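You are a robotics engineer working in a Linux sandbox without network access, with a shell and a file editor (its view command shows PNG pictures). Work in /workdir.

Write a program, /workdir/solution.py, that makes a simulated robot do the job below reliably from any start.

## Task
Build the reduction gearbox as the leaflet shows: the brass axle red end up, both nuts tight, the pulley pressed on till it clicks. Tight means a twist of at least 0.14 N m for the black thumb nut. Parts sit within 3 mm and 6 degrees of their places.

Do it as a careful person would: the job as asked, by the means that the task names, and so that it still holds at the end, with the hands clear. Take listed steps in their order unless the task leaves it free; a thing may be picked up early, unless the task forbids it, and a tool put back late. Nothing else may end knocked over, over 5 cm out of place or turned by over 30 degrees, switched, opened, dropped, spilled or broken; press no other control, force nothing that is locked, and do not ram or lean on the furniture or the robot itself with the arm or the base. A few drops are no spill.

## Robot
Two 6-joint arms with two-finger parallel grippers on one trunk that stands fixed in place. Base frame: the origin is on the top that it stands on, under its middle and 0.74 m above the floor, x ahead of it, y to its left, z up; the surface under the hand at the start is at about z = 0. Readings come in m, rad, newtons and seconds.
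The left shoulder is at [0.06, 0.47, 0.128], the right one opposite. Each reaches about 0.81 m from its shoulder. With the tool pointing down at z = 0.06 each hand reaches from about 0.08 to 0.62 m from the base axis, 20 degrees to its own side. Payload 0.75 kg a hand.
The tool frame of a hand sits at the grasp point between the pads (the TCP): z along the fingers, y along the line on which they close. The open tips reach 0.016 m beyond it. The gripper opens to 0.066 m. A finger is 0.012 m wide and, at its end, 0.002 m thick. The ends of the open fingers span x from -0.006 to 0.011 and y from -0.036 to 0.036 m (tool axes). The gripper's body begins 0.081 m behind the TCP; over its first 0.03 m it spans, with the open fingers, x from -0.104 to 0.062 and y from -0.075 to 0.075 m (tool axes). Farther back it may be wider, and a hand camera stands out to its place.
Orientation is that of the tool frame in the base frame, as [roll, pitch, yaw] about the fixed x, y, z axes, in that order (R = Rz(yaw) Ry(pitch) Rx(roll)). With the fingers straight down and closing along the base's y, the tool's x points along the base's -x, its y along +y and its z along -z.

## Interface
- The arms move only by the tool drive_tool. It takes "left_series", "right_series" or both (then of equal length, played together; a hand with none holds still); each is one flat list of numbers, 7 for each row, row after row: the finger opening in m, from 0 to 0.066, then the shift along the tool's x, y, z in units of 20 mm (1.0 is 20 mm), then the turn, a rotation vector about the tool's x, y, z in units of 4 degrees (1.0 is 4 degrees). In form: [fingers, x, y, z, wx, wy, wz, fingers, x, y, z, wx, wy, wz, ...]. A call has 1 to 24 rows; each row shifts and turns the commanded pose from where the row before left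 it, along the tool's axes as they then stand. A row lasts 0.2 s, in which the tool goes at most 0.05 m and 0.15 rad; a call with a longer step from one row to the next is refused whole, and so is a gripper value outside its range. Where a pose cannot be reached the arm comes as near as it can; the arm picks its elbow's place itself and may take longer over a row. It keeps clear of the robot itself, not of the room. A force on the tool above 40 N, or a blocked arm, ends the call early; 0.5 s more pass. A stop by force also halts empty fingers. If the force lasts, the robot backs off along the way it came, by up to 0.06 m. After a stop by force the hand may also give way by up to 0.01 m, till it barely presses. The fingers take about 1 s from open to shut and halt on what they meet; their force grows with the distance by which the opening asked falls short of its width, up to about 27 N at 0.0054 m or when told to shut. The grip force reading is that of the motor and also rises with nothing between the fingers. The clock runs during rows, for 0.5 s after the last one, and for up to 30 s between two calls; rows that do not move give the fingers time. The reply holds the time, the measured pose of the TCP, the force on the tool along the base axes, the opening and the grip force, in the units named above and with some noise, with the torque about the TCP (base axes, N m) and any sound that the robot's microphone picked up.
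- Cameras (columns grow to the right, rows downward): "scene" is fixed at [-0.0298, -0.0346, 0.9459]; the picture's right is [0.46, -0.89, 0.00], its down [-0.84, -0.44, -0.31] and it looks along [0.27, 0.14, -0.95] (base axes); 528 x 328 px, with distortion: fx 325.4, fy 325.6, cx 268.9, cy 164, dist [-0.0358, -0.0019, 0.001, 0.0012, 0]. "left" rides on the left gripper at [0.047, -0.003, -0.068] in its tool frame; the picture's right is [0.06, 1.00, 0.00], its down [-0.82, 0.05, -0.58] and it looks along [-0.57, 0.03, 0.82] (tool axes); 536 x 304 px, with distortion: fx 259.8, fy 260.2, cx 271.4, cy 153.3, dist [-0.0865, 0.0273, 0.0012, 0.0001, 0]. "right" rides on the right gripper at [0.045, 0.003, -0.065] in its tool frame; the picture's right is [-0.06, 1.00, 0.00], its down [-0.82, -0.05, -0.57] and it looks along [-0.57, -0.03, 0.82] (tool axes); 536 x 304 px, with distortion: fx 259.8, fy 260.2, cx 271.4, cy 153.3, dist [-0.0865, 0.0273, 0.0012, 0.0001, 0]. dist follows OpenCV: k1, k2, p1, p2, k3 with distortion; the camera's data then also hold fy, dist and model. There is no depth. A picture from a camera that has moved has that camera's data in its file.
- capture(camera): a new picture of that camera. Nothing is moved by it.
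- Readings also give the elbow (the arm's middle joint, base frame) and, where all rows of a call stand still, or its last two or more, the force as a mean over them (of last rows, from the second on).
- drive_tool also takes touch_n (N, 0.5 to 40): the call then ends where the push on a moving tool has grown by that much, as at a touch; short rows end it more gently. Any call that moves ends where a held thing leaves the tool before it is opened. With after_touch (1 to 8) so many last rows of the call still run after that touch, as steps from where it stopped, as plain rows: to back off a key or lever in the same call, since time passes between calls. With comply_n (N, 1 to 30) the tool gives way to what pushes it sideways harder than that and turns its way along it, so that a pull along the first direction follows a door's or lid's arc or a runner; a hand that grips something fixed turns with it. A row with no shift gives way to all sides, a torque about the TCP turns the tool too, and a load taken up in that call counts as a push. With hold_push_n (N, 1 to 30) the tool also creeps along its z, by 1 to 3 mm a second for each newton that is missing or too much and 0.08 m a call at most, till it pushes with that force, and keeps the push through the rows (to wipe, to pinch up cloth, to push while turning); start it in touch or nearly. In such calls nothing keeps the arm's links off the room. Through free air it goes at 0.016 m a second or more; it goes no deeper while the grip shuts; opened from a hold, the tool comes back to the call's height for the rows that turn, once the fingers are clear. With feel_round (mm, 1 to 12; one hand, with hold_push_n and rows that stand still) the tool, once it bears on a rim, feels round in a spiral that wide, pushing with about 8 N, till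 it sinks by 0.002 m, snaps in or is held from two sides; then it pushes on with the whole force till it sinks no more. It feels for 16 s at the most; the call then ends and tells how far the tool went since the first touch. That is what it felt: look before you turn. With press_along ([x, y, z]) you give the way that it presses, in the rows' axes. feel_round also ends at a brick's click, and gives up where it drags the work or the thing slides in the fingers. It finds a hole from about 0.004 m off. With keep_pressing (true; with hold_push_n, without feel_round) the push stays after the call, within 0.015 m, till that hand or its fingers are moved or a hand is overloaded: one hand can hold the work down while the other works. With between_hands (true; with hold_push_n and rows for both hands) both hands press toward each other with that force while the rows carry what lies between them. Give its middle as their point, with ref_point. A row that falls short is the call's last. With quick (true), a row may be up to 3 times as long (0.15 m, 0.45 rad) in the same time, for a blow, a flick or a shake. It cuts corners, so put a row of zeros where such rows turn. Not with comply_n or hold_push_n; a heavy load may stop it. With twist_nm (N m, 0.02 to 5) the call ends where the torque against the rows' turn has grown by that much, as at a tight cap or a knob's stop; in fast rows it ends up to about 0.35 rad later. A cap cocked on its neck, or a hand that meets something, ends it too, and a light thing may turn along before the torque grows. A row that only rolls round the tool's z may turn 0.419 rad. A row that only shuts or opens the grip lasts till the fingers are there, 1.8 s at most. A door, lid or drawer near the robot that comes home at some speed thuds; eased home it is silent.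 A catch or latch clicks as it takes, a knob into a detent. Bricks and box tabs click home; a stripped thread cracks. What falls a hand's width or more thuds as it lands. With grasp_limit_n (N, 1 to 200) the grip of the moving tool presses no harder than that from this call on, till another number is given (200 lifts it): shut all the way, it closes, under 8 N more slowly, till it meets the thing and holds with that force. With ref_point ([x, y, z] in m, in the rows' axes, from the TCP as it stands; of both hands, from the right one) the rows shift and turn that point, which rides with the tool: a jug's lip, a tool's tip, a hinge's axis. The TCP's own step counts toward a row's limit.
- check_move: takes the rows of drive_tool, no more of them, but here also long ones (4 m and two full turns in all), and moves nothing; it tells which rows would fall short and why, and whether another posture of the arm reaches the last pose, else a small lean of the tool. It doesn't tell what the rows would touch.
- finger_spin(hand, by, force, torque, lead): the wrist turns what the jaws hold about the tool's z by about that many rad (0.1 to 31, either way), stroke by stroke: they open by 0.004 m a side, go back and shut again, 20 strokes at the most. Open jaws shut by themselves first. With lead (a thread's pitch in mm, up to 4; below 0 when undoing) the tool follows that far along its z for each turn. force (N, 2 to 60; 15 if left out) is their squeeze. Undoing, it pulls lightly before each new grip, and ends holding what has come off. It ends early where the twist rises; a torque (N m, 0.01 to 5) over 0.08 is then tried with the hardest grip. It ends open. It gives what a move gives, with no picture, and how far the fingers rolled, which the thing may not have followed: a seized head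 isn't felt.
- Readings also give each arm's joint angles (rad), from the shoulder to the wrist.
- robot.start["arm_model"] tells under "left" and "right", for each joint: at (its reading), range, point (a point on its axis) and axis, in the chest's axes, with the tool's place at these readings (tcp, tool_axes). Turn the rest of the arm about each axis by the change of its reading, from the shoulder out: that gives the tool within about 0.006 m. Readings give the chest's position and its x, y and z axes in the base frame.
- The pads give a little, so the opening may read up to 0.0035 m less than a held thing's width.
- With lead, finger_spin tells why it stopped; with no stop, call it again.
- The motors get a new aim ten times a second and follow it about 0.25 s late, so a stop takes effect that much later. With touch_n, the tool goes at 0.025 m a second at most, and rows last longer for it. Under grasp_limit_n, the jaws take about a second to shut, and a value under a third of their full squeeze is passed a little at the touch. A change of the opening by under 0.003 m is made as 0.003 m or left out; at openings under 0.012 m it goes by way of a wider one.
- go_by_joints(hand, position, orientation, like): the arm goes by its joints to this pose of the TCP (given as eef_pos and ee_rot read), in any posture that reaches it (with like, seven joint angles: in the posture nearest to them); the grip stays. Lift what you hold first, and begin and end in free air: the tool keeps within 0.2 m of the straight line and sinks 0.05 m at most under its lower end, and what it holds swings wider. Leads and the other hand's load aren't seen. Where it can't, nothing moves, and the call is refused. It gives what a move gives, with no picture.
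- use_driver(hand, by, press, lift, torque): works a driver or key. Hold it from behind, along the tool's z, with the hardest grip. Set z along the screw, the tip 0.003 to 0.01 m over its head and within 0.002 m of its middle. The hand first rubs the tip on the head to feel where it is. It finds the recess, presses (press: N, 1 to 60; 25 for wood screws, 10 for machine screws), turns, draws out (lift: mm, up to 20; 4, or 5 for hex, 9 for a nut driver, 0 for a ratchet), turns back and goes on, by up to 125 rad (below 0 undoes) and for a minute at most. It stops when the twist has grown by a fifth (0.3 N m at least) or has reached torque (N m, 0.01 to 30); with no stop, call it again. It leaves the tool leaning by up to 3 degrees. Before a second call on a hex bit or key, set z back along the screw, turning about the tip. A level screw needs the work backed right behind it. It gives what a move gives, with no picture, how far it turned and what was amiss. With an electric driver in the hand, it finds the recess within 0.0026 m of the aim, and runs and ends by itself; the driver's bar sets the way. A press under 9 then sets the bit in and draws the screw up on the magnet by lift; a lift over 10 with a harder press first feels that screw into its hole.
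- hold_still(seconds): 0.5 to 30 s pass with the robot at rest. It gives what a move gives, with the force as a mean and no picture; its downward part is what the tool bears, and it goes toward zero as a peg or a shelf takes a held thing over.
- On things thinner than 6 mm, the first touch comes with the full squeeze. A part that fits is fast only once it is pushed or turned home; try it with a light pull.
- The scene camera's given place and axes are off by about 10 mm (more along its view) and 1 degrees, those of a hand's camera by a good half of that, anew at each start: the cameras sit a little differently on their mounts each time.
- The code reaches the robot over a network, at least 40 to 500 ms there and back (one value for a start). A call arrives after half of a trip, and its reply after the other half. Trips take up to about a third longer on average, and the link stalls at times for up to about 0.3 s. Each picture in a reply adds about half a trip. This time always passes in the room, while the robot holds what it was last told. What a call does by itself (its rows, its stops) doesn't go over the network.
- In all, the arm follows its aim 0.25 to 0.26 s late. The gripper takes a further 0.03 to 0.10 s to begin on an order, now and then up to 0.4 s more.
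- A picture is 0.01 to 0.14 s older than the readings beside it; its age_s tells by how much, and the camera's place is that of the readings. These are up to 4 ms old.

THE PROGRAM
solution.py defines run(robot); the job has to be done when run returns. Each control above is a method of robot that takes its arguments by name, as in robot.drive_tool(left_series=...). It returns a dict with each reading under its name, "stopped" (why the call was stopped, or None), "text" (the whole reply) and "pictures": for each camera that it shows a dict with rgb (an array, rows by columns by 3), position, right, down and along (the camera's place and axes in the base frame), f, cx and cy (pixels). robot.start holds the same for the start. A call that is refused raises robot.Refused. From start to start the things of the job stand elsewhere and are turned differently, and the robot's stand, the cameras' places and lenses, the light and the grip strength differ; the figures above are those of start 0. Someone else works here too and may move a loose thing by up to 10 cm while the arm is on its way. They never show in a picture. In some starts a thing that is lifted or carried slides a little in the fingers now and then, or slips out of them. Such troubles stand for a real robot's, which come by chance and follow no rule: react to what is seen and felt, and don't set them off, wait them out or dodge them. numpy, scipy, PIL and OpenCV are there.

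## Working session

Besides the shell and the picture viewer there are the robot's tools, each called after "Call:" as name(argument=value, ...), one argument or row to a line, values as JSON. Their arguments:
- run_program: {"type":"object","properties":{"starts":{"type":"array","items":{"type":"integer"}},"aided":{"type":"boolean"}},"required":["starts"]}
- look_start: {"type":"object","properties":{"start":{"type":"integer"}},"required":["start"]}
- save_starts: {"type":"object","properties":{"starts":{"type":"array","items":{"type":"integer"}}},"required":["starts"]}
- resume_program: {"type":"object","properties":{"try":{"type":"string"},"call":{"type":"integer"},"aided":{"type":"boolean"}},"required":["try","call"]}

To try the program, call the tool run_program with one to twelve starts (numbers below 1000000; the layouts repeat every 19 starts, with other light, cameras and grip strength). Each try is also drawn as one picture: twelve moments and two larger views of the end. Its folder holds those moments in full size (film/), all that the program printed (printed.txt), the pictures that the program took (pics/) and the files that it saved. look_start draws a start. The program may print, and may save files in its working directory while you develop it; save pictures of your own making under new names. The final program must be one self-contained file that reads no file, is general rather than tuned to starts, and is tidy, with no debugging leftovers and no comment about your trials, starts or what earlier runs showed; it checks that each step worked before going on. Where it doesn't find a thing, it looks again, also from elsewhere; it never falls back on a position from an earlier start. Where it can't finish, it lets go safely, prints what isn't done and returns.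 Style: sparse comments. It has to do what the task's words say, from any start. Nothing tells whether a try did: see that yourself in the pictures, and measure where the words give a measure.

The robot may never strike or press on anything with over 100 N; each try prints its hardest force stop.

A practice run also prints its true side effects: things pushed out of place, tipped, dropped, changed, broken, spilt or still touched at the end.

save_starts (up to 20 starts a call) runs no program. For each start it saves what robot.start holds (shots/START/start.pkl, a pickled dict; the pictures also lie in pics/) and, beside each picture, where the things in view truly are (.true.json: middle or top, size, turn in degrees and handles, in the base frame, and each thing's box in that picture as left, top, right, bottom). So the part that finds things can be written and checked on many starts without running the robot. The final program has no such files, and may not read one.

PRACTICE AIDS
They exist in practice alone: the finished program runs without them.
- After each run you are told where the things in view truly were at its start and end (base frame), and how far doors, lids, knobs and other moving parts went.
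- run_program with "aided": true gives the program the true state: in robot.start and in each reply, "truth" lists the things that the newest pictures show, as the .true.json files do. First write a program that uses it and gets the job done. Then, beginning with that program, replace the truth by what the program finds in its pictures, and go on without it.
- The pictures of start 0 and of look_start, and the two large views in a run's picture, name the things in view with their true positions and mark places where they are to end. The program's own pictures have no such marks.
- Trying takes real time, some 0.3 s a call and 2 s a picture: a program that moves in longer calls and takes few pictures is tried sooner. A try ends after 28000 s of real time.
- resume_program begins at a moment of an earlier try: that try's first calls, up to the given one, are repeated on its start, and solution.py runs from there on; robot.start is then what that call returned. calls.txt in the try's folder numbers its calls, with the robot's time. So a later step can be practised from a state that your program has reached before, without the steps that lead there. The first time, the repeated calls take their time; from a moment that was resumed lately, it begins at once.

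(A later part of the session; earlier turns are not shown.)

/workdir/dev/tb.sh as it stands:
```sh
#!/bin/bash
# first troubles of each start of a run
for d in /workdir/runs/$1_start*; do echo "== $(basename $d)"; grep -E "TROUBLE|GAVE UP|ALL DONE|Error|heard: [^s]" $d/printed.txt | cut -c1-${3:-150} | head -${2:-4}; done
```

Call:
run_program(
  starts=[40,41,42,43,44,45,46,47],
  aided=true,
)

```text
start 40: the program ran to its end; ended at 1218 s after 849 calls; force stops 0; side effects: none; picture: runs/041_start40/film.png
truly, at the start (base frame, m): gearbox bed middle [0.281, -0.011, 0.041], turned -83.0 degrees; pinion motor middle [0.177, 0.426, 0.018], turned 47.0 degrees; short steel axle middle [0.23, 0.323, 0.031], turned -90.0 degrees; short steel axle middle [0.23, 0.285, 0.031], turned -90.0 degrees; long output axle middle [0.23, 0.247, 0.037], turned -90.0 degrees; long collar middle [0.32, 0.154, 0.009], turned 175.0 degrees; white nylon gear middle [0.293, -0.17, 0.008], turned 16.0 degrees; yellow nylon gear middle [0.166, 0.239, 0.008], turned 173.0 degrees; green nylon gear middle [0.159, 0.154, 0.007], turned 78.0 degrees; bridge plate middle [0.415, 0.0, 0.015], turned -90.0 degrees; black thumb nut middle [0.071, -0.141, 0.006], turned 34.0 degrees; black thumb nut middle [0.285, -0.229, 0.006], turned 77.0 degrees; output pulley middle [0.191, -0.163, 0.007], turned 0.0 degrees; drive wheel middle [0.365, -0.46, 0.03], turned 90.0 degrees; brass thumb nut middle [0.41, -0.39, 0.008], turned -90.0 degrees; tall spacer middle [0.345, -0.385, 0.014], turned -90.0 degrees
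truly, at the end (base frame, m): gearbox bed middle [0.281, -0.011, 0.041], turned -83.0 degrees; pinion motor middle [0.275, 0.043, 0.024], turned -59.0 degrees; short steel axle middle [0.278, 0.014, 0.049], turned -109.0 degrees; short steel axle middle [0.282, -0.018, 0.049], turned -109.0 degrees; long output axle middle [0.286, -0.053, 0.055], turned -112.0 degrees; white nylon gear middle [0.278, 0.014, 0.042], turned 62.0 degrees; yellow nylon gear middle [0.283, -0.018, 0.051], turned 178.0 degrees; green nylon gear middle [0.287, -0.053, 0.059], turned 88.0 degrees; bridge plate middle [0.281, -0.011, 0.07], turned -83.0 degrees; black thumb nut middle [0.292, -0.094, 0.079], turned 172.0 degrees; black thumb nut middle [0.271, 0.072, 0.079], turned -111.0 degrees; output pulley middle [0.287, -0.053, 0.084], turned 17.0 degrees; yellow drive motor middle [0.245, -0.465, 0.011], turned -90.0 degrees; drive wheel middle [0.365, -0.46, 0.03], turned 90.0 degrees; long battery cell middle [0.273, -0.365, 0.012], turned -90.0 degrees; tall spacer middle [0.345, -0.385, 0.014], turned -90.0 degrees
.2  95.3] true [287, -52] foot 96 tilt 0
[828] bed 0.79 0.46 [ 0.2 -0.   0.   0.   0.  -0. ] at [281.  -12.3   0.7] true [281, -11] foot 0 tilt 0
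[828] hover [0. 0.] [-0.6  0.1  6.5]
[829] hover [0. 0.] [0.2 0.6 6.7]
[830] hover [0. 0.] [-0.1 -0.3  6.7]
[831]   bear 4 0 to 87 [ 0.1  0.5 83.1] [-0.2 -0.3  1.2] 
[832]   bear 4 0 to 80.58 [ 0.5 -1.2 77.3] [ 0.1 -0.1  1.1] 
[833]   bear 8 0.00 to 77 [-1.2  0.7 76.4] [-0.2  0.7 10.2] 
[834]   bear 12 0.00 to 77 [-0.7  0.3 76.3] [ 0.5  2.  11.6] 
[835]   bear 16 0.00 to 77 [-0.2  0.2 76.3] [-0.2  0.2 13.7] 
[836]   bear 20 0.00 to 77 [ 0.1 -0.2 76. ] [-0.6 -0.8 16.9] 
[837]   bear 24 0.00 to 77 [-0.1  0.7 75.9] [-0.5 -0.1 18.9] 
[838]   bear 28 0.00 to 77 [-0.2 -0.2 74.4] [-0.3 -0.4 20. ] ['heard: snap']
[844] bed 0.79 0.73 [ 0.4  0.4  0.1  0.3 -0.3 -0. ] at [281.5 -12.7   0.1] true [281, -11] foot 0 tilt 0
[844] inspect pulley 0.92 1.00 [-0.   0.3 -0.9] or 0.92 [-0.   0.1 -0.7] true [287, -53] foot 77 tilt 0
[849] ALL DONE 1218.20 1490.27

start 41: the program ran to its end; ended at 1100 s after 763 calls; force stops 0; side effects: none; picture: runs/041_start41/film.png
truly, at the start (base frame, m): gearbox bed middle [0.175, 0.011, 0.041], turned 17.0 degrees; pinion motor middle [0.266, 0.392, 0.018], turned -151.0 degrees; long collar middle [0.21, -0.094, 0.009], turned -135.0 degrees; white nylon gear middle [0.285, -0.165, 0.008], turned -148.0 degrees; yellow nylon gear middle [0.459, 0.149, 0.008], turned 34.0 degrees; green nylon gear middle [0.318, 0.211, 0.007], turned 100.0 degrees; bridge plate middle [0.415, 0.0, 0.015], turned -90.0 degrees; black thumb nut middle [0.313, -0.034, 0.006], turned 169.0 degrees; black thumb nut middle [0.246, 0.146, 0.006], turned -97.0 degrees; output pulley middle [0.354, -0.226, 0.007], turned -134.0 degrees; drive wheel middle [0.365, -0.46, 0.03], turned 90.0 degrees; brass thumb nut middle [0.41, -0.39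, 0.008], turned -90.0 degrees; tall spacer middle [0.345, -0.385, 0.014], turned -90.0 degrees; robot chassis middle [0.31, -0.61, 0.042], turned -90.0 degrees; brass thumb nut middle [0.41, -0.334, 0.008], turned -90.0 degrees; tall spacer middle [0.345, -0.335, 0.014], turned -90.0 degrees
truly, at the end (base frame, m): gearbox bed middle [0.175, 0.01, 0.041], turned 17.0 degrees; pinion motor middle [0.122, -0.006, 0.024], turned 73.0 degrees; short steel axle middle [0.151, 0.003, 0.049], turned -125.0 degrees; long output axle middle [0.216, 0.021, 0.055], turned -155.0 degrees; white nylon gear middle [0.151, 0.002, 0.042], turned -148.0 degrees; yellow nylon gear middle [0.182, 0.011, 0.051], turned -30.0 degrees; green nylon gear middle [0.216, 0.021, 0.059], turned 122.0 degrees; bridge plate middle [0.177, 0.005, 0.077], turned 21.0 degrees; black thumb nut middle [0.313, -0.034, 0.006], turned 169.0 degrees; black thumb nut middle [0.246, 0.146, 0.006], turned -97.0 degrees; output pulley middle [0.354, -0.226, 0.007], turned -134.0 degrees; drive wheel middle [0.365, -0.46, 0.03], turned 90.0 degrees; yellow drive motor middle [0.245, -0.465, 0.011], turned -90.0 degrees; long battery cell middle [0.273, -0.365, 0.012], turned -90.0 degrees; tall spacer middle [0.345, -0.385, 0.014], turned -90.0 degrees; long battery cell middle [0.227, -0.365, 0.012], turned -90.0 degrees
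6 tilt 22
[727] search bridge plate [] true [177, 5] foot 66 tilt 22
[729] search bridge plate [] true [177, 5] foot 66 tilt 22
[731] search bridge plate [] true [177, 5] foot 66 tilt 22
[733] search bridge plate [] true [177, 5] foot 66 tilt 22
[735] search bridge plate [] true [177, 5] foot 66 tilt 22
[738] search bridge plate [] true [177, 5] foot 66 tilt 22
[740] search bridge plate [] true [177, 5] foot 66 tilt 22
[742] search bridge plate [] true [177, 5] foot 66 tilt 22
[744] search bridge plate [] true [177, 5] foot 66 tilt 22
[746] search bridge plate [] true [177, 5] foot 66 tilt 22
[748] search bridge plate [] true [177, 5] foot 66 tilt 22
[750] search bridge plate [] true [177, 5] foot 66 tilt 22
[752] search bridge plate [] true [177, 5] foot 66 tilt 22
[754] search bridge plate [] true [177, 5] foot 66 tilt 22
[756] search bridge plate [] true [177, 5] foot 66 tilt 22
[758] search bridge plate [] true [177, 5] foot 66 tilt 22
[758] GAVE UP the bridge plate was not found

start 42: the program ran to its end; ended at 1449 s after 916 calls; force stops 0; side effects: none; picture: runs/041_start42/film.png
truly, at the start (base frame, m): gearbox bed middle [0.275, -0.046, 0.041], turned -96.0 degrees; pinion motor middle [0.101, 0.159, 0.018], turned 140.0 degrees; white nylon gear middle [0.138, 0.053, 0.008], turned 68.0 degrees; yellow nylon gear middle [0.292, 0.112, 0.008], turned 75.0 degrees; green nylon gear middle [0.407, 0.093, 0.007], turned -84.0 degrees; bridge plate middle [0.365, -0.05, 0.015], turned -90.0 degrees; black thumb nut middle [0.231, -0.34, 0.006], turned 106.0 degrees; black thumb nut middle [0.084, -0.28, 0.006], turned 177.0 degrees; output pulley middle [0.335, -0.193, 0.007], turned 59.0 degrees; leaflet middle [0.584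, -0.02, 0.133], turned -90.0 degrees; tall spacer middle [0.295, -0.385, 0.014], turned -90.0 degrees; brass thumb nut middle [0.36, -0.384, 0.008], turned -90.0 degrees; long battery cell middle [0.223, -0.415, 0.012], turned -90.0 degrees; brass thumb nut middle [0.36, -0.44, 0.008], turned -90.0 degrees; long battery cell middle [0.177, -0.415, 0.012], turned -90.0 degrees; drive wheel middle [0.315, -0.51, 0.03], turned 90.0 degrees
truly, at the end (base frame, m): gearbox bed middle [0.272, -0.047, 0.041], turned -95.0 degrees; pinion motor middle [0.276, 0.008, 0.024], turned -56.0 degrees; short steel axle middle [0.271, -0.054, 0.049], turned 33.0 degrees; short steel axle middle [0.274, -0.022, 0.049], turned 122.0 degrees; long output axle middle [0.268, -0.089, 0.055], turned -133.0 degrees; white nylon gear middle [0.274, -0.022, 0.042], turned 74.0 degrees; yellow nylon gear middle [0.271, -0.054, 0.051], turned 68.0 degrees; green nylon gear middle [0.268, -0.089, 0.059], turned -106.0 degrees; bridge plate middle [0.272, -0.047, 0.07], turned -95.0 degrees; black thumb nut middle [0.279, 0.037, 0.079], turned -78.0 degrees; black thumb nut middle [0.265, -0.131, 0.079], turned -77.0 degrees; output pulley middle [0.268, -0.089, 0.084], turned 57.0 degrees; drive wheel middle [0.315, -0.51, 0.03], turned 90.0 degrees; tall spacer middle [0.295, -0.435, 0.014], turned -90.0 degrees; long battery cell middle [0.223, -0.415, 0.012], turned -90.0 degrees; tall spacer middle [0.295, -0.385, 0.014], turned -90.0 degrees
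 tilt 0
[896] held 32.80 0.89 0.84 moved [ 0.  0. -0.] up [ 0.1 -0. ] est [268.  -88.1  95.6] true [267, -90] foot 96 tilt 0
[896] bed 0.84 0.51 [-0.4 -0.  -0.1 -0.   0.1  0.1] at [273.1 -45.5   0.6] true [272, -47] foot 0 tilt 0
[896] hover [0. 0.] [ 1.3 -1.1  7.4]
[897] hover [0. 0.] [0.  0.8 7.4]
[898] hover [0. 0.] [ 0.5 -0.4  7.4]
[899] hover [0. 0.] [-0.1 -0.3  7.5]
[900]   bear 4 0 to 87 [ 0.4  0.8 83.9] [ 0.1 -0.2  0.5] 
[901]   bear 4 0 to 81.45 [ 0.3 -0.4 78.5] [-0.1 -0.1  0.7] 
[902]   bear 8 0.00 to 77.47 [-0.   0.8 76.6] [-0.4 -0.7  7.8] 
[903]   bear 12 0.00 to 77 [-0.1  0.3 76.4] [-0.2 -1.1 11.9] 
[904]   bear 16 0.00 to 77 [-0.1  0.4 76.3] [-0.4 -0.1 14.8] 
[905]   bear 20 0.00 to 77 [-0.1  0.8 75.5] [-0.3 -0.2 17.2] ['heard: snap']
[911] bed 0.82 0.77 [-0.4  0.4  0.9  0.2  0.   0. ] at [273.6 -45.2   0.9] true [272, -47] foot 0 tilt 0
[911] inspect pulley 0.91 1.00 [ 0.1  0.2 -0.9] or 0.91 [ 0.1  0.1 -0.8] true [268, -89] foot 77 tilt 0
[916] ALL DONE 1448.90 1704.27

start 43: the program ran to its end; ended at 1418 s after 819 calls; force stops 0; side effects: none; picture: runs/041_start43/film.png
truly, at the start (base frame, m): gearbox bed middle [0.2, 0.07, 0.041], turned -175.0 degrees; pinion motor middle [0.255, -0.092, 0.018], turned -25.0 degrees; short collar middle [0.464, 0.033, 0.005], turned -81.0 degrees; long collar middle [0.206, 0.007, 0.009], turned 156.0 degrees; white nylon gear middle [0.33, -0.175, 0.008], turned -179.0 degrees; yellow nylon gear middle [0.136, 0.169, 0.008], turned 30.0 degrees; green nylon gear middle [0.443, 0.345, 0.007], turned -53.0 degrees; bridge plate middle [0.415, 0.0, 0.015], turned -90.0 degrees; black thumb nut middle [0.434, -0.166, 0.006], turned 81.0 degrees; black thumb nut middle [0.353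, -0.016, 0.006], turned 18.0 degrees; output pulley middle [0.192, -0.179, 0.007], turned 78.0 degrees; leaflet middle [0.627, 0.019, 0.133], turned -88.0 degrees; tall spacer middle [0.345, -0.335, 0.014], turned -90.0 degrees; brass thumb nut middle [0.41, -0.334, 0.008], turned -90.0 degrees; long battery cell middle [0.273, -0.365, 0.012], turned -90.0 degrees; long battery cell middle [0.227, -0.365, 0.012], turned -90.0 degrees
truly, at the end (base frame, m): gearbox bed middle [0.2, 0.071, 0.041], turned -172.0 degrees; pinion motor middle [0.255, 0.079, 0.024], turned -33.0 degrees; short steel axle middle [0.225, 0.074, 0.049], turned -124.0 degrees; short steel axle middle [0.193, 0.07, 0.049], turned -76.0 degrees; long output axle middle [0.159, 0.066, 0.055], turned -83.0 degrees; white nylon gear middle [0.225, 0.074, 0.042], turned 172.0 degrees; yellow nylon gear middle [0.193, 0.07, 0.051], turned 50.0 degrees; green nylon gear middle [0.159, 0.066, 0.059], turned -19.0 degrees; bridge plate middle [0.201, 0.071, 0.07], turned -173.0 degrees; black thumb nut middle [0.284, 0.082, 0.079], turned -38.0 degrees; black thumb nut middle [0.117, 0.06, 0.079], turned -179.0 degrees; output pulley middle [0.159, 0.066, 0.084], turned 53.0 degrees; yellow drive motor middle [0.245, -0.465, 0.011], turned -90.0 degrees; drive wheel middle [0.365, -0.46, 0.03], turned 90.0 degrees; long battery cell middle [0.273, -0.365, 0.012], turned -90.0 degrees; tall spacer middle [0.345, -0.385, 0.014], turned -90.0 degrees
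oot 0 tilt 0
[799] held 32.90 0.78 0.84 moved [ 0.1  0.1 -0.2] up [-10.2  -0.7] est [157.3  68.1  95.2] true [158, 65] foot 94 tilt 3
[799] bed 0.83 0.23 [ 0.2  0.   0.1 -0.   0.   0. ] at [200.1  73.6   2.1] true [200, 71] foot 0 tilt 0
[799] hover [0. 0.] [-0.3 -0.4  6. ]
[800] hover [0. 0.] [1.1 1.3 5.2]
[801] hover [0. 0.] [ 0.7 -0.7  5.5]
[802] hover [0. 0.] [-0.1  0.   5.4]
[803]   bear 4 0 to 87 [ 0.   0.3 81.9] [0.5 0.3 1.2] 
[804]   bear 4 0 to 79.44 [-0.1  0.6 76.5] [ 0.1 -1.   3.7] 
[805]   bear 8 0.00 to 77 [-0.  -0.6 76.1] [ 0.3 -0.4 11.6] 
[806]   bear 12 0.00 to 77 [ 0.1 -0.4 76. ] [ 0.   1.8 13.3] 
[807]   bear 16 0.00 to 77 [ 0.  -0.5 75.9] [-0.2  0.9 15.1] 
[808]   bear 20 0.00 to 77 [ 0.6 -0.1 74.9] [ 0.  -0.6 17. ] ['heard: snap']
[814] bed 0.76 0.67 [ 1.3 -0.9  1.  -0.4 -0.3  0.2] at [198.7  74.3   1. ] true [200, 71] foot 0 tilt 0
[814] inspect pulley 0.91 1.00 [-0.3 -0.2 -0.9] or 0.91 [-0.3 -0.1 -0.8] true [159, 66] foot 77 tilt 0
[819] ALL DONE 1417.70 1637.79

start 44: the program ran to its end; ended at 1640 s after 975 calls; force stops 0; side effects: none; picture: runs/041_start44/film.png
truly, at the start (base frame, m): gearbox bed middle [0.16, 0.133, 0.041], turned 117.0 degrees; pinion motor middle [0.283, -0.013, 0.018], turned -123.0 degrees; long collar middle [0.305, 0.04, 0.009], turned -62.0 degrees; white nylon gear middle [0.331, 0.097, 0.008], turned 73.0 degrees; yellow nylon gear middle [0.401, 0.218, 0.008], turned 174.0 degrees; green nylon gear middle [0.444, 0.393, 0.007], turned -30.0 degrees; bridge plate middle [0.415, 0.05, 0.015], turned -90.0 degrees; black thumb nut middle [0.27, 0.097, 0.006], turned 92.0 degrees; black thumb nut middle [0.23, -0.023, 0.006], turned 108.0 degrees; output pulley middle [0.47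, 0.101, 0.007], turned 11.0 degrees; drive wheel middle [0.365, -0.41, 0.03], turned 90.0 degrees; robot chassis middle [0.31, -0.56, 0.042], turned -90.0 degrees; brass thumb nut middle [0.41, -0.34, 0.008], turned -90.0 degrees; tall spacer middle [0.345, -0.335, 0.014], turned -90.0 degrees; yellow drive motor middle [0.245, -0.415, 0.011], turned -90.0 degrees; brass thumb nut middle [0.41, -0.284, 0.008], turned -90.0 degrees
truly, at the end (base frame, m): gearbox bed middle [0.16, 0.132, 0.041], turned 117.0 degrees; pinion motor middle [0.185, 0.083, 0.024], turned -102.0 degrees; short steel axle middle [0.157, 0.139, 0.049], turned -37.0 degrees; short steel axle middle [0.172, 0.11, 0.049], turned -103.0 degrees; white nylon gear middle [0.172, 0.109, 0.042], turned 52.0 degrees; yellow nylon gear middle [0.157, 0.139, 0.051], turned 123.0 degrees; green nylon gear middle [0.141, 0.17, 0.059], turned -51.0 degrees; bridge plate middle [0.161, 0.132, 0.07], turned 117.0 degrees; black thumb nut middle [0.198, 0.057, 0.079], turned -88.0 degrees; black thumb nut middle [0.122, 0.207, 0.079], turned 44.0 degrees; output pulley middle [0.142, 0.169, 0.084], turned 129.0 degrees; robot chassis middle [0.31, -0.56, 0.042], turned -90.0 degrees; yellow drive motor middle [0.245, -0.415, 0.011], turned -90.0 degrees; drive wheel middle [0.365, -0.41, 0.03], turned 90.0 degrees; tall spacer middle [0.345, -0.335, 0.014], turned -90.0 degrees; long battery cell middle [0.273, -0.315, 0.012], turned -90.0 degrees
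2 -0.2] est [140.9 168.9  96.9] true [142, 169] foot 97 tilt 2
[952] bed 0.80 0.38 [-0.1  0.4  0.1  0.1  0.   0. ] at [158.9 131.8   1.4] true [160, 132] foot 0 tilt 0
[952] hover [0. 0.] [-0.3  0.4  7.6]
[953] hover [0. 0.] [-1.  -0.4  7. ]
[954] hover [0. 0.] [-0.5  0.9  6.9]
[955] hover [0. 0.] [ 0.7 -0.2  7.2]
[957]   bear 4 0 to 87 [-1.1  0.5 86.2] [ 0.1 -0.2  0.8] 
[958]   bear 4 0 to 83.71 [ 0.9 -0.3 77.4] [-0.1 -3.4  0.7] 
[959]   bear 8 0.00 to 77 [-0.2 -0.  76.1] [-0.7 -0.6  5.1] 
[960]   bear 12 0.00 to 77 [-0.2  0.  76. ] [-0.3 -0.7  9.7] 
[961]   bear 16 0.00 to 77 [-0.5  0.  75.9] [-0.1 -1.2 12.6] 
[962]   bear 20 0.00 to 77 [-0.  -0.1 75.7] [-0.2  0.2 16.1] 
[963]   bear 24 0.00 to 77 [-0.2  0.1 74.8] [-0.1 -0.4 16.4] ['heard: snap']
[969] bed 0.78 0.71 [-0.2 -0.2  0.1  0.3  0.   0. ] at [159.2 131.7   0.1] true [160, 132] foot 0 tilt 0
[969] inspect pulley 0.87 1.00 [-0.5  0.2 -1.4] or 0.87 [-0.4  0.  -1.2] true [142, 169] foot 77 tilt 1
[975] ALL DONE 1639.70 1804.15

start 45: the program ran to its end; ended at 1170 s after 730 calls; force stops 0; side effects: none; picture: runs/041_start45/film.png
truly, at the start (base frame, m): gearbox bed middle [0.295, 0.03, 0.041], turned -90.0 degrees; pinion motor middle [0.365, 0.08, 0.018], turned 95.0 degrees; short collar middle [0.353, -0.036, 0.005], turned 88.0 degrees; white nylon gear middle [0.2, -0.013, 0.008], turned 177.0 degrees; yellow nylon gear middle [0.289, 0.201, 0.008], turned 159.0 degrees; green nylon gear middle [0.308, 0.302, 0.007], turned -133.0 degrees; bridge plate middle [0.415, 0.0, 0.015], turned -90.0 degrees; black thumb nut middle [0.191, 0.084, 0.006], turned 155.0 degrees; black thumb nut middle [0.285, -0.231, 0.006], turned -159.0 degrees; output pulley middle [0.281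, -0.134, 0.007], turned 12.0 degrees; drive wheel middle [0.365, -0.46, 0.03], turned 90.0 degrees; brass thumb nut middle [0.41, -0.39, 0.008], turned -90.0 degrees; tall spacer middle [0.345, -0.385, 0.014], turned -90.0 degrees; robot chassis middle [0.31, -0.61, 0.042], turned -90.0 degrees; brass thumb nut middle [0.41, -0.334, 0.008], turned -90.0 degrees; tall spacer middle [0.345, -0.335, 0.014], turned -90.0 degrees
truly, at the end (base frame, m): gearbox bed middle [0.295, 0.03, 0.041], turned -90.0 degrees; pinion motor middle [0.295, 0.084, 0.024], turned -103.0 degrees; short steel axle middle [0.295, 0.054, 0.049], turned -108.0 degrees; long output axle middle [0.295, -0.013, 0.055], turned -111.0 degrees; white nylon gear middle [0.295, 0.055, 0.042], turned -175.0 degrees; yellow nylon gear middle [0.295, 0.022, 0.051], turned 122.0 degrees; green nylon gear middle [0.295, -0.012, 0.059], turned -170.0 degrees; bridge plate middle [0.296, 0.03, 0.07], turned -90.0 degrees; black thumb nut middle [0.295, 0.114, 0.079], turned 6.0 degrees; black thumb nut middle [0.295, -0.054, 0.079], turned 10.0 degrees; output pulley middle [0.295, -0.013, 0.084], turned 41.0 degrees; yellow drive motor middle [0.245, -0.465, 0.011], turned -90.0 degrees; drive wheel middle [0.365, -0.46, 0.03], turned 90.0 degrees; long battery cell middle [0.273, -0.365, 0.012], turned -90.0 degrees; tall spacer middle [0.345, -0.385, 0.014], turned -90.0 degrees; long battery cell middle [0.227, -0.365, 0.012], turned -90.0 degrees
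] true [295, -13] foot 103 tilt 1
[711] bed 0.70 0.41 [ 0.2  0.3  0.1  0.  -0.  -0.1] at [293.4  29.6   0.3] true [295, 30] foot 0 tilt 0
[713] held 32.80 0.78 0.87 moved [ 0.1 -0.  -0.1] up [-10.4   0.7] est [295.6 -11.3  93.2] true [298, -11] foot 92 tilt 2
[713] bed 0.70 0.43 [-0.1  0.1  0.1 -0.   0.  -0. ] at [293.5  29.6   0.4] true [295, 30] foot 0 tilt 0
[713] hover [0. 0.] [-1.4  1.3  5. ]
[714] hover [0. 0.] [ 0.1 -0.3  4.9]
[715]   bear 4 0 to 87 [ 1.  -0.  83.4] [-0.4 -1.4  0.2] 
[716]   bear 4 0 to 80.85 [ 0.3  0.5 79.6] [-0.2  0.6  0.8] 
[717]   bear 8 0.00 to 78.61 [ 1.4 -0.1 77.4] [ 0.2 -0.6  5.7] 
[718]   bear 12 0.00 to 77 [ 0.6  0.5 76.7] [ 1.2  1.5 13.7] 
[719]   bear 16 0.00 to 77 [ 1.5 -0.3 76.1] [ 0.  -0.7 14.2] ['heard: snap']
[725] bed 0.71 0.70 [ 1.2 -1.1 -0.1 -0.1 -0.2 -0.2] at [292.4  28.4  -0.1] true [295, 30] foot 0 tilt 0
[725] inspect pulley 0.88 1.00 [-0.2  0.5 -1. ] or 0.88 [-0.2  0.3 -0.8] true [295, -13] foot 77 tilt 1
[730] ALL DONE 1169.50 1428.09

start 46: the program ran to its end; ended at 1241 s after 794 calls; force stops 0; side effects: none; picture: runs/041_start46/film.png
truly, at the start (base frame, m): gearbox bed middle [0.417, 0.343, 0.041], turned -120.0 degrees; pinion motor middle [0.245, 0.03, 0.018], turned -171.0 degrees; long output axle middle [0.23, 0.247, 0.037], turned -90.0 degrees; short collar middle [0.355, 0.01, 0.005], turned -60.0 degrees; long collar middle [0.302, 0.324, 0.009], turned 174.0 degrees; white nylon gear middle [0.177, -0.211, 0.008], turned -10.0 degrees; yellow nylon gear middle [0.287, 0.159, 0.008], turned -160.0 degrees; green nylon gear middle [0.2, 0.17, 0.007], turned -26.0 degrees; bridge plate middle [0.415, 0.0, 0.015], turned -90.0 degrees; black thumb nut middle [0.198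, 0.048, 0.006], turned 123.0 degrees; black thumb nut middle [0.289, 0.07, 0.006], turned -79.0 degrees; output pulley middle [0.237, -0.135, 0.007], turned 84.0 degrees; leaflet middle [0.585, -0.057, 0.133], turned -84.0 degrees; tall spacer middle [0.345, -0.335, 0.014], turned -90.0 degrees; brass thumb nut middle [0.41, -0.334, 0.008], turned -90.0 degrees; long battery cell middle [0.273, -0.365, 0.012], turned -90.0 degrees
truly, at the end (base frame, m): gearbox bed middle [0.416, 0.342, 0.041], turned -121.0 degrees; pinion motor middle [0.444, 0.389, 0.024], turned -62.0 degrees; short steel axle middle [0.429, 0.363, 0.049], turned -81.0 degrees; short steel axle middle [0.412, 0.335, 0.049], turned -15.0 degrees; white nylon gear middle [0.428, 0.363, 0.042], turned -41.0 degrees; yellow nylon gear middle [0.412, 0.335, 0.051], turned -74.0 degrees; green nylon gear middle [0.394, 0.305, 0.059], turned -3.0 degrees; bridge plate middle [0.416, 0.341, 0.07], turned -121.0 degrees; black thumb nut middle [0.372, 0.27, 0.079], turned -40.0 degrees; black thumb nut middle [0.459, 0.414, 0.079], turned 126.0 degrees; output pulley middle [0.394, 0.305, 0.084], turned -168.0 degrees; drive wheel middle [0.365, -0.46, 0.03], turned 90.0 degrees; yellow drive motor middle [0.245, -0.465, 0.011], turned -90.0 degrees; long battery cell middle [0.273, -0.365, 0.012], turned -90.0 degrees; tall spacer middle [0.345, -0.385, 0.014], turned -90.0 degrees; long battery cell middle [0.227, -0.365, 0.012], turned -90.0 degrees
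3.2   0. ] est [396.7 304.3  97.1] true [393, 303] foot 98 tilt 1
[772] bed 0.72 0.20 [-0.1  0.1 -0.3 -0.  -0.1 -0. ] at [419.3 341.3   1. ] true [416, 342] foot 0 tilt 0
[772] hover [0. 0.] [0.9 0.6 8.3]
[773] hover [0. 0.] [-0.5 -0.5  8.7]
[774] hover [0. 0.] [0.4 1.1 8.3]
[775] hover [0. 0.] [-0.5 -1.4  7.8]
[777]   bear 4 0 to 87 [-0.2 -1.2 84.2] [ 0.3 -0.   0.8] 
[778]   bear 4 0 to 81.74 [-0.3 -0.6 79.2] [ 0.9 -0.1  1.1] 
[779]   bear 8 0.00 to 78.17 [-1.1 -0.8 76.2] [ 3.  -1.6  9.7] 
[780]   bear 12 0.00 to 77 [-0.9 -0.5 76.1] [ 0.   0.7 12.5] 
[781]   bear 16 0.00 to 77 [-1.1 -0.3 76.1] [ 1.5 -0.4 14.1] 
[782]   bear 20 0.00 to 77 [-1.1 -0.6 76. ] [ 1.4 -0.9 16.5] 
[783]   bear 24 0.00 to 77 [-0.7 -0.5 74.9] [ 2.2 -0.7 18.4] ['heard: snap']
[789] bed 0.72 0.65 [-0.6  0.5  0.5 -0.   0.   0.2] at [420.  341.5   0.5] true [416, 342] foot 0 tilt 0
[789] inspect pulley 0.90 1.00 [ 0.2  0.2 -1. ] or 0.90 [ 0.2  0.  -0.9] true [394, 305] foot 77 tilt 1
[794] ALL DONE 1240.70 1569.53

start 47: the program ran to its end; ended at 1274 s after 803 calls; force stops 0; side effects: none; picture: runs/041_start47/film.png
truly, at the start (base frame, m): gearbox bed middle [0.199, 0.077, 0.041], turned -69.0 degrees; pinion motor middle [0.491, 0.154, 0.018], turned 142.0 degrees; short collar middle [0.405, 0.202, 0.005], turned 6.0 degrees; white nylon gear middle [0.281, -0.212, 0.008], turned 17.0 degrees; yellow nylon gear middle [0.051, 0.131, 0.008], turned 26.0 degrees; green nylon gear middle [0.401, 0.27, 0.007], turned 61.0 degrees; bridge plate middle [0.415, 0.05, 0.015], turned -90.0 degrees; black thumb nut middle [0.366, 0.142, 0.006], turned 106.0 degrees; black thumb nut middle [0.349, -0.067, 0.006], turned -59.0 degrees; output pulley middle [0.342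, 0.087, 0.007], turned -123.0 degrees; drive wheel middle [0.365, -0.41, 0.03], turned 90.0 degrees; robot chassis middle [0.31, -0.56, 0.042], turned -90.0 degrees; brass thumb nut middle [0.41, -0.34, 0.008], turned -90.0 degrees; tall spacer middle [0.345, -0.335, 0.014], turned -90.0 degrees; yellow drive motor middle [0.245, -0.415, 0.011], turned -90.0 degrees; brass thumb nut middle [0.41, -0.284, 0.008], turned -90.0 degrees
truly, at the end (base frame, m): gearbox bed middle [0.198, 0.076, 0.041], turned -70.0 degrees; white nylon gear middle [0.189, 0.099, 0.042], turned -105.0 degrees; yellow nylon gear middle [0.2, 0.069, 0.051], turned -28.0 degrees; green nylon gear middle [0.212, 0.036, 0.059], turned 18.0 degrees; bridge plate middle [0.197, 0.076, 0.07], turned -70.0 degrees; black thumb nut middle [0.169, 0.155, 0.079], turned -129.0 degrees; black thumb nut middle [0.227, -0.003, 0.079], turned 111.0 degrees; output pulley middle [0.213, 0.036, 0.084], turned -135.0 degrees; robot chassis middle [0.31, -0.56, 0.042], turned -90.0 degrees; yellow drive motor middle [0.245, -0.415, 0.011], turned -90.0 degrees; drive wheel middle [0.365, -0.41, 0.03], turned 90.0 degrees; tall spacer middle [0.345, -0.335, 0.014], turned -90.0 degrees; long battery cell middle [0.273, -0.315, 0.012], turned -90.0 degrees; long battery cell middle [0.227, -0.315, 0.012], turned -90.0 degrees; brass thumb nut middle [0.41, -0.34, 0.008], turned -90.0 degrees; tall spacer middle [0.345, -0.285, 0.014], turned -90.0 degrees
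ear 8 0.00 to 77 [ 0.4 -0.8 76.1] [-2.   3.9  9.7] 
[768]   bear 12 0.00 to 77 [ 0.3 -1.  76. ] [-1.   3.9 13.5] 
[769]   bear 16 0.00 to 77 [ 0.7 -1.1 74.5] [-0.6  0.9 17.2] 
[770]   bear 20 0.00 to 77 [ 0.4 -1.  73.6] [-1.4  3.5 16.9] 
[771]   bear 24 0.00 to 77 [ 0.7 -1.2 73. ] [-1.2  2.9 18.4] 
[777] bed 0.74 0.64 [-0.2 -1.2  0.7  0.2  0.1 -0.4] at [194.   74.8   0.7] true [198, 76] foot 0 tilt 0
[777] inspect pulley 0.92 1.00 [ 0.5 -0.3  0.7] or 0.92 [ 0.5 -0.2  0.9] true [212, 36] foot 78 tilt 1
[779] bed 0.77 0.24 [-1.2  0.8 -0.3  0.2 -0.1  0.7] at [194.4  76.2   0.4] true [198, 76] foot 0 tilt 0
[783] settled 2 [-0.7  0.3  0.6] [ 1.1 -0.2  0.9]
[787] settled 3 [ 0.5 -0.3  0.4] [ 0.   0.2 -0.2]
[789] push 4 [ 0.6 -0.6  0.4] [-3.2  6.7 14.1] 
[790] push 4 [ 0.7 -0.6  0.2] [-2.3  4.2 19.6] 
[791] push 8 [ 0.9 -0.8  0. ] [-3.   5.2 23.9] 
[792] push 12 [ 0.5 -0.5 -0.9] [-3.   7.1 24.3] ['heard: snap']
[793] push 12 [ 0.5 -0.5 -0.9] [-2.7  7.2 24.1] 
[803] ALL DONE 1274.10 1567.29
```

```bash
cd /workdir && dev/tb.sh 041 8 130; awk '/=== plan Step\(kind=.bridge/{f=1} f' runs/041_start41/printed.txt | cut -c1-220 | head -60
```

```text
== 041_start40
[554] TROUBLE the thumb nut is not where it was 
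[849] ALL DONE 1218.20 1490.27
== 041_start41
[639] TROUBLE the bridge plate is not on its place 
[758] GAVE UP the bridge plate was not found
== 041_start42
[80] TROUBLE the motor is not where it was 
[378] TROUBLE the long collar is not where it was 
[861] TROUBLE the pulley is not where it was 
[916] ALL DONE 1448.90 1704.27
== 041_start43
[484] TROUBLE the part slipped out of the fingers ['stopped in row 6 (left hand): the held thing left the tool; the commanded pose
[819] ALL DONE 1417.70 1637.79
== 041_start44
[975] ALL DONE 1639.70 1804.15
== 041_start45
[730] ALL DONE 1169.50 1428.09
== 041_start46
[794] ALL DONE 1240.70 1569.53
== 041_start47
[803] ALL DONE 1274.10 1567.29
[587] === plan Step(kind='bridge plate', x=0, seat=67, low=67, mouth=88) bridge plate 3.09 left lean 16.00 [-0.9  0.8  1.1 -0.2  1.1  0.8]
[591] sees bridge plate 0.99 0.76 [-0.1 -0.4 -0.4 -0.   0.1 -0. ] in tool [  2.   -0.6 119.6] true [415, 0] foot 12 tilt 0
[593] settled 0 [-0.7 -1.5  1.6] [-0.8  1.2 -1.4]
[594] sees bridge plate 0.94 0.77 [-0.  -0.3 -0.3 -0.   0.1 -0. ] in tool [10.6 -0.6 36.3] true [415, 0] foot 12 tilt 0
[595] settled 0 [-0.2 -1.5  3.1] [-0.9  1.   0.2]
[596] sees bridge plate 0.94 0.78 [-0.1 -0.2 -0.5 -0.   0.  -0. ] in tool [ 7.5 -1.3 25.5] true [415, 0] foot 12 tilt 0
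[598] settled 1 [-0.2  0.6 -0.2] [-0.1  0.2  0.3]
[599] sees bridge plate 0.93 0.79 [-0.1 -0.  -0.4 -0.   0.1 -0. ] in tool [ 3.1 -1.  18.1] true [415, 0] foot 12 tilt 0
[600] shut 23.40 32.70 [-0.2 -0.1 -0.2]
[602] held 23.40 0.85 0.77 moved [ 0.2 -0.  -0. ] up [-15.5   0. ] est [411.6   0.2  43.5] true [416, -1] foot 43 tilt 0
[606] bed 0.73 0.76 [ 0.4 -0.2  1.1 -0.   0.1  0.2] at [170.9  10.5   1.1] true [175, 10] foot 0 tilt 0
[606] === deliver 0.16 67 [-1.4  0.5  1.4  0.2  1.3 -1.8]
[609] held 23.40 0.80 0.77 moved [ 0. -0. -0.] up [-15.5   0.1] est [230.   71.1 108.3] true [235, 71] foot 107 tilt 1
[609] bed 0.75 0.22 [ 0.6 -4.3 -0.3  0.   0.2  2.9] at [172.8   6.6  -0.3] true [175, 10] foot 0 tilt 0
[611] held 23.40 0.86 0.77 moved [ 0.  0. -0.] up [-15.5   0.1] est [118.7 -56.2 109.1] true [124, -57] foot 107 tilt 0
[611] bed 0.41 0.38 [ 0.9  0.3  0.1 -0.  -0.2  0.4] at [173.5   7.2  -0.2] true [175, 10] foot 0 tilt 0
[613] held 23.40 0.86 0.77 moved [-0.  -0.   0.1] up [-15.5   0.1] est [172.5   8.4  90.3] true [177, 8] foot 88 tilt 1
[613] bed 0.07 0.04 [-0.  -0.1  0.  -0.   0.  -0. ] at [173.5   7.1  -0.2] true [175, 10] foot 0 tilt 0
[613] hover [0. 0.] [-0.6  1.8  2.4]
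[614] hover [0. 0.] [-0.7 -1.   2.7]
[615] hover [0. 0.] [0.2 0.5 3. ]
[616] hover [0. 0.] [-0.1 -0.   3.2]
[617]   bear 4 0 to 87 [-0.4  0.1 83.8] [-0.6  2.4 -0. ] 
[618]   bear 4 0 to 81.29 [-0.5 -0.1 81.2] [-1.   2.8  4. ] 
[619]   bear 4 0 to 78.74 [-0.7 -0.1 81.1] [-1.   3.6  6.8] 
[620]   bear 5 1 to 78.74 [-1.4 -0.8 75.4] [-0.5  2.2  3.8] 
[621]   bear 4 0 to 72.94 [-1.6 -1.4 75.4] [-1.6  1.5 12. ] 
[622]   bear 5 1 to 72.94 [-1.5 -1.4 75.4] [-1.6  5.3 11.5] 
[623]   bear 7 1.50 to 72.94 [-1.8 -1.9 75. ] [-1.1  4.8 11.6] 
[624]   bear 9 2 to 72.94 [-1.9 -1.7 74.8] [-1.7  3.  12.8] 
[625]   bear 12 2 to 72.94 [-1.8 -1.6 74.6] [-1.8  5.  14.8] 
[626]   bear 4 0.00 to 72.55 [-1.7 -1.5 74.6] [-1.2  3.1  7. ] 
[633] bed 0.61 0.65 [-1.8  4.2  0.8 -0.1  0.1 -3.4] at [170.3  10.5   0.8] true [175, 10] foot 0 tilt 0
[633] inspect bridge plate 0.32 0.65 [ 0.  -0.1 -1.8] or 0.24 [ 0.1 -0.3 11.6] true [177, 5] foot 66 tilt 22
[636] bed 0.53 0.54 [-0.   0.1  0.9 -0.3  0.1 -0.2] at [170.3  10.5   0.9] true [175, 10] foot 0 tilt 0
[636] inspect bridge plate 0.32 0.73 [0.5 0.1 0.3] or 0.31 [-0.5 -0.6  7.7] true [177, 5] foot 66 tilt 22
[639] bed 0.53 0.56 [ 0.2  0.2 -0.1 -0.1  0.1 -0. ] at [170.4  10.8  -0.1] true [175, 10] foot 0 tilt 0
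[639] inspect bridge plate 0.26 0.81 [ 0.3 -0.   1.8] or 0.21 [ 0.5 -0.5  6.6] true [177, 5] foot 66 tilt 22
bridge plate: the bridge plate is not on its place
[639] TROUBLE the bridge plate is not on its place 
[645] search bridge plate [] true [177, 5] foot 66 tilt 22
[648] search bridge plate [] true [177, 5] foot 66 tilt 22
[651] search bridge plate [] true [177, 5] foot 66 tilt 22
[653] search bridge plate [] true [177, 5] foot 66 tilt 22
[655] search bridge plate [] true [177, 5] foot 66 tilt 22
[657] search bridge plate [] true [177, 5] foot 66 tilt 22
[659] search bridge plate [] true [177, 5] foot 66 tilt 22
[661] search bridge plate [] true [177, 5] foot 66 tilt 22
[663] search bridge plate [] true [177, 5] foot 66 tilt 22
[665] search bridge plate [] true [177, 5] foot 66 tilt 22
[667] search bridge plate [] true [177, 5] foot 66 tilt 22
[669] search bridge plate [] true [177, 5] foot 66 tilt 22
[671] search bridge plate [] true [177, 5] foot 66 tilt 22
[673] search bridge plate [] true [177, 5] foot 66 tilt 22
[675] search bridge plate [] true [177, 5] foot 66 tilt 22
[677] search bridge plate [] true [177, 5] foot 66 tilt 22
[680] search bridge plate [] true [177, 5] foot 66 tilt 22
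[682] search bridge plate [] true [177, 5] foot 66 tilt 22
[684] search bridge plate [] true [177, 5] foot 66 tilt 22
[686] search bridge plate [] true [177, 5] foot 66 tilt 22
```

```bash
cd /workdir && python - <<'EOF'
import cv2,numpy as np
ims=[cv2.imread(f'runs/041_start41/v{n:04d}.jpg') for n in (606,609,611,633)]
ims=[cv2.resize(i,None,fx=.85,fy=.85) for i in ims]
cv2.imwrite('/tmp/a.png',np.vstack([np.hstack(ims[:2]),np.hstack(ims[2:])]))
EOF
for d in runs/041_start4*; do echo $d; awk '/=== plan Step\(kind=.bridge/{f=1} /=== plan Step\(kind=.thumb/{f=0} f' $d/printed.txt | grep -E '\] bed |bear|inspect' | cut -c1-130 | head -12; done | grep -v 'bear 4 0 to 8' | head -100
```

```text
runs/041_start40
[503] bed 0.77 0.60 [ 0.4 -0.5 -0.   0.1  0.2  0. ] at [281.2 -10.8  -0. ] true [281, -11] foot 0 tilt 0
[506] bed 0.75 0.29 [ 0.1 -0.6  1.4  0.1 -0.3  1.2] at [280.5 -11.1   1.4] true [281, -11] foot 0 tilt 0
[508] bed 0.61 0.46 [-1.7  1.4 -0.6  0.5  0.5 -0.8] at [281.7  -9.1   0.8] true [281, -11] foot 0 tilt 0
[510] bed 0.86 0.03 [ 0.1  0.4 -0.   0.1 -0.  -0.1] at [282.1  -9.2   0.8] true [281, -11] foot 0 tilt 0
[515]   bear 4 0 to 76.83 [-0.4  0.1 74.3] [-0.2  0.4  0.1] 
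[516]   bear 4 0 to 71.75 [-0.  -0.4 68. ] [ 0.1 -0.7  5.9] 
[517]   bear 4 0.00 to 65.98 [ 0.3 -0.1 68. ] [-0.5  1.3  6.7] 
[524] bed 0.79 0.60 [ 1.  -0.2 -0.2  0.5 -0.  -0.6] at [281.6 -10.1  -0.2] true [281, -11] foot 0 tilt 0
[524] inspect bridge plate 0.90 0.48 [-0.1  0.1  0.2] or 0.92 [-0.  -0.   0.3] true [281, -10] foot 67 tilt 0
runs/041_start41
[606] bed 0.73 0.76 [ 0.4 -0.2  1.1 -0.   0.1  0.2] at [170.9  10.5   1.1] true [175, 10] foot 0 tilt 0
[609] bed 0.75 0.22 [ 0.6 -4.3 -0.3  0.   0.2  2.9] at [172.8   6.6  -0.3] true [175, 10] foot 0 tilt 0
[611] bed 0.41 0.38 [ 0.9  0.3  0.1 -0.  -0.2  0.4] at [173.5   7.2  -0.2] true [175, 10] foot 0 tilt 0
[613] bed 0.07 0.04 [-0.  -0.1  0.  -0.   0.  -0. ] at [173.5   7.1  -0.2] true [175, 10] foot 0 tilt 0
[619]   bear 4 0 to 78.74 [-0.7 -0.1 81.1] [-1.   3.6  6.8] 
[620]   bear 5 1 to 78.74 [-1.4 -0.8 75.4] [-0.5  2.2  3.8] 
[621]   bear 4 0 to 72.94 [-1.6 -1.4 75.4] [-1.6  1.5 12. ] 
[622]   bear 5 1 to 72.94 [-1.5 -1.4 75.4] [-1.6  5.3 11.5] 
[623]   bear 7 1.50 to 72.94 [-1.8 -1.9 75. ] [-1.1  4.8 11.6] 
[624]   bear 9 2 to 72.94 [-1.9 -1.7 74.8] [-1.7  3.  12.8] 
runs/041_start42
[621] bed 0.70 0.79 [ 0.8 -0.3  0.   0.1 -0.2  0.1] at [276.5 -45.    0. ] true [275, -46] foot 0 tilt 0
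[624] bed 0.78 0.39 [-0.3 -0.3 -0.1 -0.1 -0.  -0.1] at [276.2 -44.6  -0.1] true [275, -46] foot 0 tilt 0
[626] bed 0.70 0.28 [ 0.1 -0.1  0.   0.  -0.   0. ] at [276.  -44.7  -0.1] true [275, -46] foot 0 tilt 0
[628] bed 0.96 0.05 [-0.2  0.1  0.1  0.   0.  -0. ] at [276.2 -44.6   0. ] true [275, -46] foot 0 tilt 0
[634]   bear 4 0 to 79.57 [ 0.9  0.2 74.8] [-0.8 -1.1 -0.2] 
[635]   bear 4 0 to 72.27 [ 1.2  0.4 68.2] [0.6 1.2 7.8] 
[636]   bear 4 0.00 to 66.25 [ 1.   0.5 68.2] [-0.9 -2.6  9.7] 
[643] bed 0.79 0.59 [-0.6  1.1  0.8  0.5 -0.1 -0. ] at [277.1 -44.3   0.8] true [275, -46] foot 0 tilt 0
[643] inspect bridge plate 0.94 0.54 [0.4 0.  0.2] or 0.93 [ 0.4 -0.1  0.3] true [275, -46] foot 67 tilt 0
runs/041_start43
[514] bed 0.64 0.81 [-0.5 -0.1  0.5  0.1 -0.2 -0. ] at [199.7  72.3   0.5] true [200, 70] foot 0 tilt 0
[517] bed 0.60 0.32 [-0.5  0.2  0.   0.  -0.1 -0. ] at [200.2  72.2   0. ] true [200, 70] foot 0 tilt 0
[519] bed 0.72 0.26 [ 0.1 -0.2 -0.  -0.  -0.1  0. ] at [200.   72.4   0. ] true [200, 70] foot 0 tilt 0
[521] bed 0.73 0.04 [ 0.3  0.1  0.1  0.  -0.1  0. ] at [199.8  72.3   0.1] true [200, 70] foot 0 tilt 0
[528]   bear 4 0 to 77.93 [-0.1  0.1 76.3] [-0.5  0.2  0.4] 
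[529]   bear 4 0 to 73.84 [ 0.1 -0.9 68.8] [ 1.1 -1.8  4.1] 
[530]   bear 4 0 to 66.30 [ 0.1 -0.2 68.6] [-0.8  2.6  8.2] 
[531]   bear 5 1 to 66.30 [ 0.   0.4 68.6] [-1.1  3.6  8.7] 
[532]   bear 7 1.50 to 66.30 [-0.   0.3 68.4] [-1.3  3.6 10.3] 
[533]   bear 4 0.00 to 66.42 [-0.   0.3 68.4] [-1.5  3.6  7. ] 
runs/041_start44
[704] bed 0.62 0.70 [-0.5 -0.7  0.6  0.2  0.1  0.3] at [159.4 132.4   0.6] true [160, 133] foot 0 tilt 0
[707] bed 0.74 0.39 [0.9 0.5 1.3 0.  0.2 0.1] at [158.5 133.    1.3] true [160, 133] foot 0 tilt 0
[709] bed 0.73 0.18 [-0.4 -0.3  0.1  0.   0.1 -0. ] at [159.  132.7   1.4] true [160, 133] foot 0 tilt 0
[711] bed 0.89 0.05 [ 0.2  0.1 -0.1  0.  -0.  -0.1] at [158.8 132.8   1.2] true [160, 133] foot 0 tilt 0
[717]   bear 4 0 to 74.12 [-0.   0.1 73.9] [-0.4 -0.4  0.5] 
[718]   bear 4 0 to 71.42 [ 0.8  0.1 70.9] [0.  0.2 0.3] 
[719]   bear 4 0 to 68.35 [-0.   0.7 67.8] [-0.3  0.6  1.8] 
[720]   bear 4 0.00 to 65.77 [-0.3  0.9 67.5] [ 0.  -0.9 12.2] 
[727] bed 0.70 0.57 [-0.1  0.6  0.2  0.6  0.  -0.2] at [158.5 132.3   0.2] true [160, 133] foot 0 tilt 0
[727] inspect bridge plate 0.89 0.50 [-0.5 -0.1  0.6] or 0.90 [-0.4 -0.1  0.6] true [160, 132] foot 67 tilt 0
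runs/041_start45
[463] bed 0.65 0.78 [-0.2 -0.3  0.4 -0.2 -0.6 -0.2] at [292.2  29.7   0.4] true [295, 30] foot 0 tilt 0
[466] bed 0.58 0.25 [ 0.5  0.3  0.4  0.1 -0.2 -0.1] at [292.5  29.2   0.4] true [295, 30] foot 0 tilt 0
[468] bed 0.75 0.34 [-0.3 -0.6 -0.8 -0.1  0.1  0.2] at [291.9  29.5  -0.4] true [295, 30] foot 0 tilt 0
[470] bed 0.87 0.06 [-0.   0.4  0.2  0.1 -0.  -0. ] at [292.3  29.5  -0.2] true [295, 30] foot 0 tilt 0
[475]   bear 4 0 to 75.33 [-0.4 -0.4 72.8] [-0.2  0.   0.1] 
[476]   bear 4 0 to 70.34 [ 0.1 -0.  68.4] [ 0.4 -0.4  7.5] 
[477]   bear 4 0.00 to 66.43 [ 0.1 -0.  68.4] [-0.9  2.9  6.3] 
[484] bed 0.66 0.59 [ 0.1  0.7  0.7  0.2 -0.2 -0. ] at [292.6  29.4   0.7] true [295, 30] foot 0 tilt 0
[484] inspect bridge plate 0.84 0.46 [-0.   0.3  0.5] or 0.84 [0.3 0.3 0.6] true [296, 30] foot 67 tilt 0
runs/041_start46
[507] bed 0.67 0.68 [ 0.5  0.3 -0.   0.2 -0.1 -0.1] at [421.8 342.   -0. ] true [417, 343] foot 0 tilt 0
[510] bed 0.81 0.18 [ 1.  -0.1  0.   0.2 -0.  -0.3] at [421.2 341.2   0. ] true [417, 343] foot 0 tilt 0
[512] bed 0.62 0.37 [-0.7  0.9  0.5  0.1  0.   0.3] at [422.3 341.4   0.5] true [417, 343] foot 0 tilt 0
[514] bed 0.83 0.02 [-0.1 -0.5 -0.  -0.1  0.  -0. ] at [421.9 341.7   0.4] true [417, 343] foot 0 tilt 0
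[519]   bear 4 0 to 77.90 [-1.1 -0.7 75.7] [-1.7  1.7  1.1] 
[520]   bear 4 0 to 73.18 [-0.9 -1.6 68.2] [1.5 1.8 5. ] 
[521]   bear 4 0.00 to 66.23 [-0.7 -0.9 68.2] [-4.1  3.   9.6] 
[528] bed 0.73 0.54 [-0.6 -0.9  0.6  0.3 -0.2  0.1] at [421.8 342.3   0.6] true [417, 343] foot 0 tilt 0
[528] inspect bridge plate 0.90 0.46 [0.8 0.4 0.4] or 0.90 [0.8 0.3 0.6] true [417, 342] foot 67 tilt 0
runs/041_start47
[509] bed 0.68 0.79 [-0.6  0.6  0.3  0.1  0.2  0.4] at [195.2  75.9   0.3] true [199, 77] foot 0 tilt 0
[513] bed 0.76 0.19 [ 0.4  0.8 -1.   0.2  0.1 -0.3] at [196.   75.8  -1. ] true [199, 77] foot 0 tilt 0
[515] bed 0.60 0.48 [-1.6  0.6 -0.1  0.   0.1  0.3] at [196.   77.6  -1. ] true [199, 77] foot 0 tilt 0
[517] bed 0.97 0.05 [ 0.2 -0.2  0.3 -0.  -0.   0. ] at [195.9  77.3  -0.7] true [199, 77] foot 0 tilt 0
[521]   bear 4 0 to 75.49 [-1.4 -0.2 68.7] [ 0.7 -1.4  1.8] 
[522]   bear 4 0 to 66.25 [-0.5 -0.7 68.6] [-1.4  3.9  6.8] 
[523]   bear 5 1 to 66.25 [-0.3 -0.9 68.6] [-0.6  1.7  8.5] 
[524]   bear 7 1.50 to 66.25 [-0.1 -0.7 68.3] [-0.3  0.5  7.7] 
[525]   bear 4 0.00 to 66.26 [-0.1 -0.6 68. ] [-0.3  0.3 10.2] 
[532] bed 0.72 0.52 [ 1.7 -1.8  0.  -0.3 -0.1  0. ] at [194.9  75.4   0. ] true [199, 77] foot 0 tilt 0
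```

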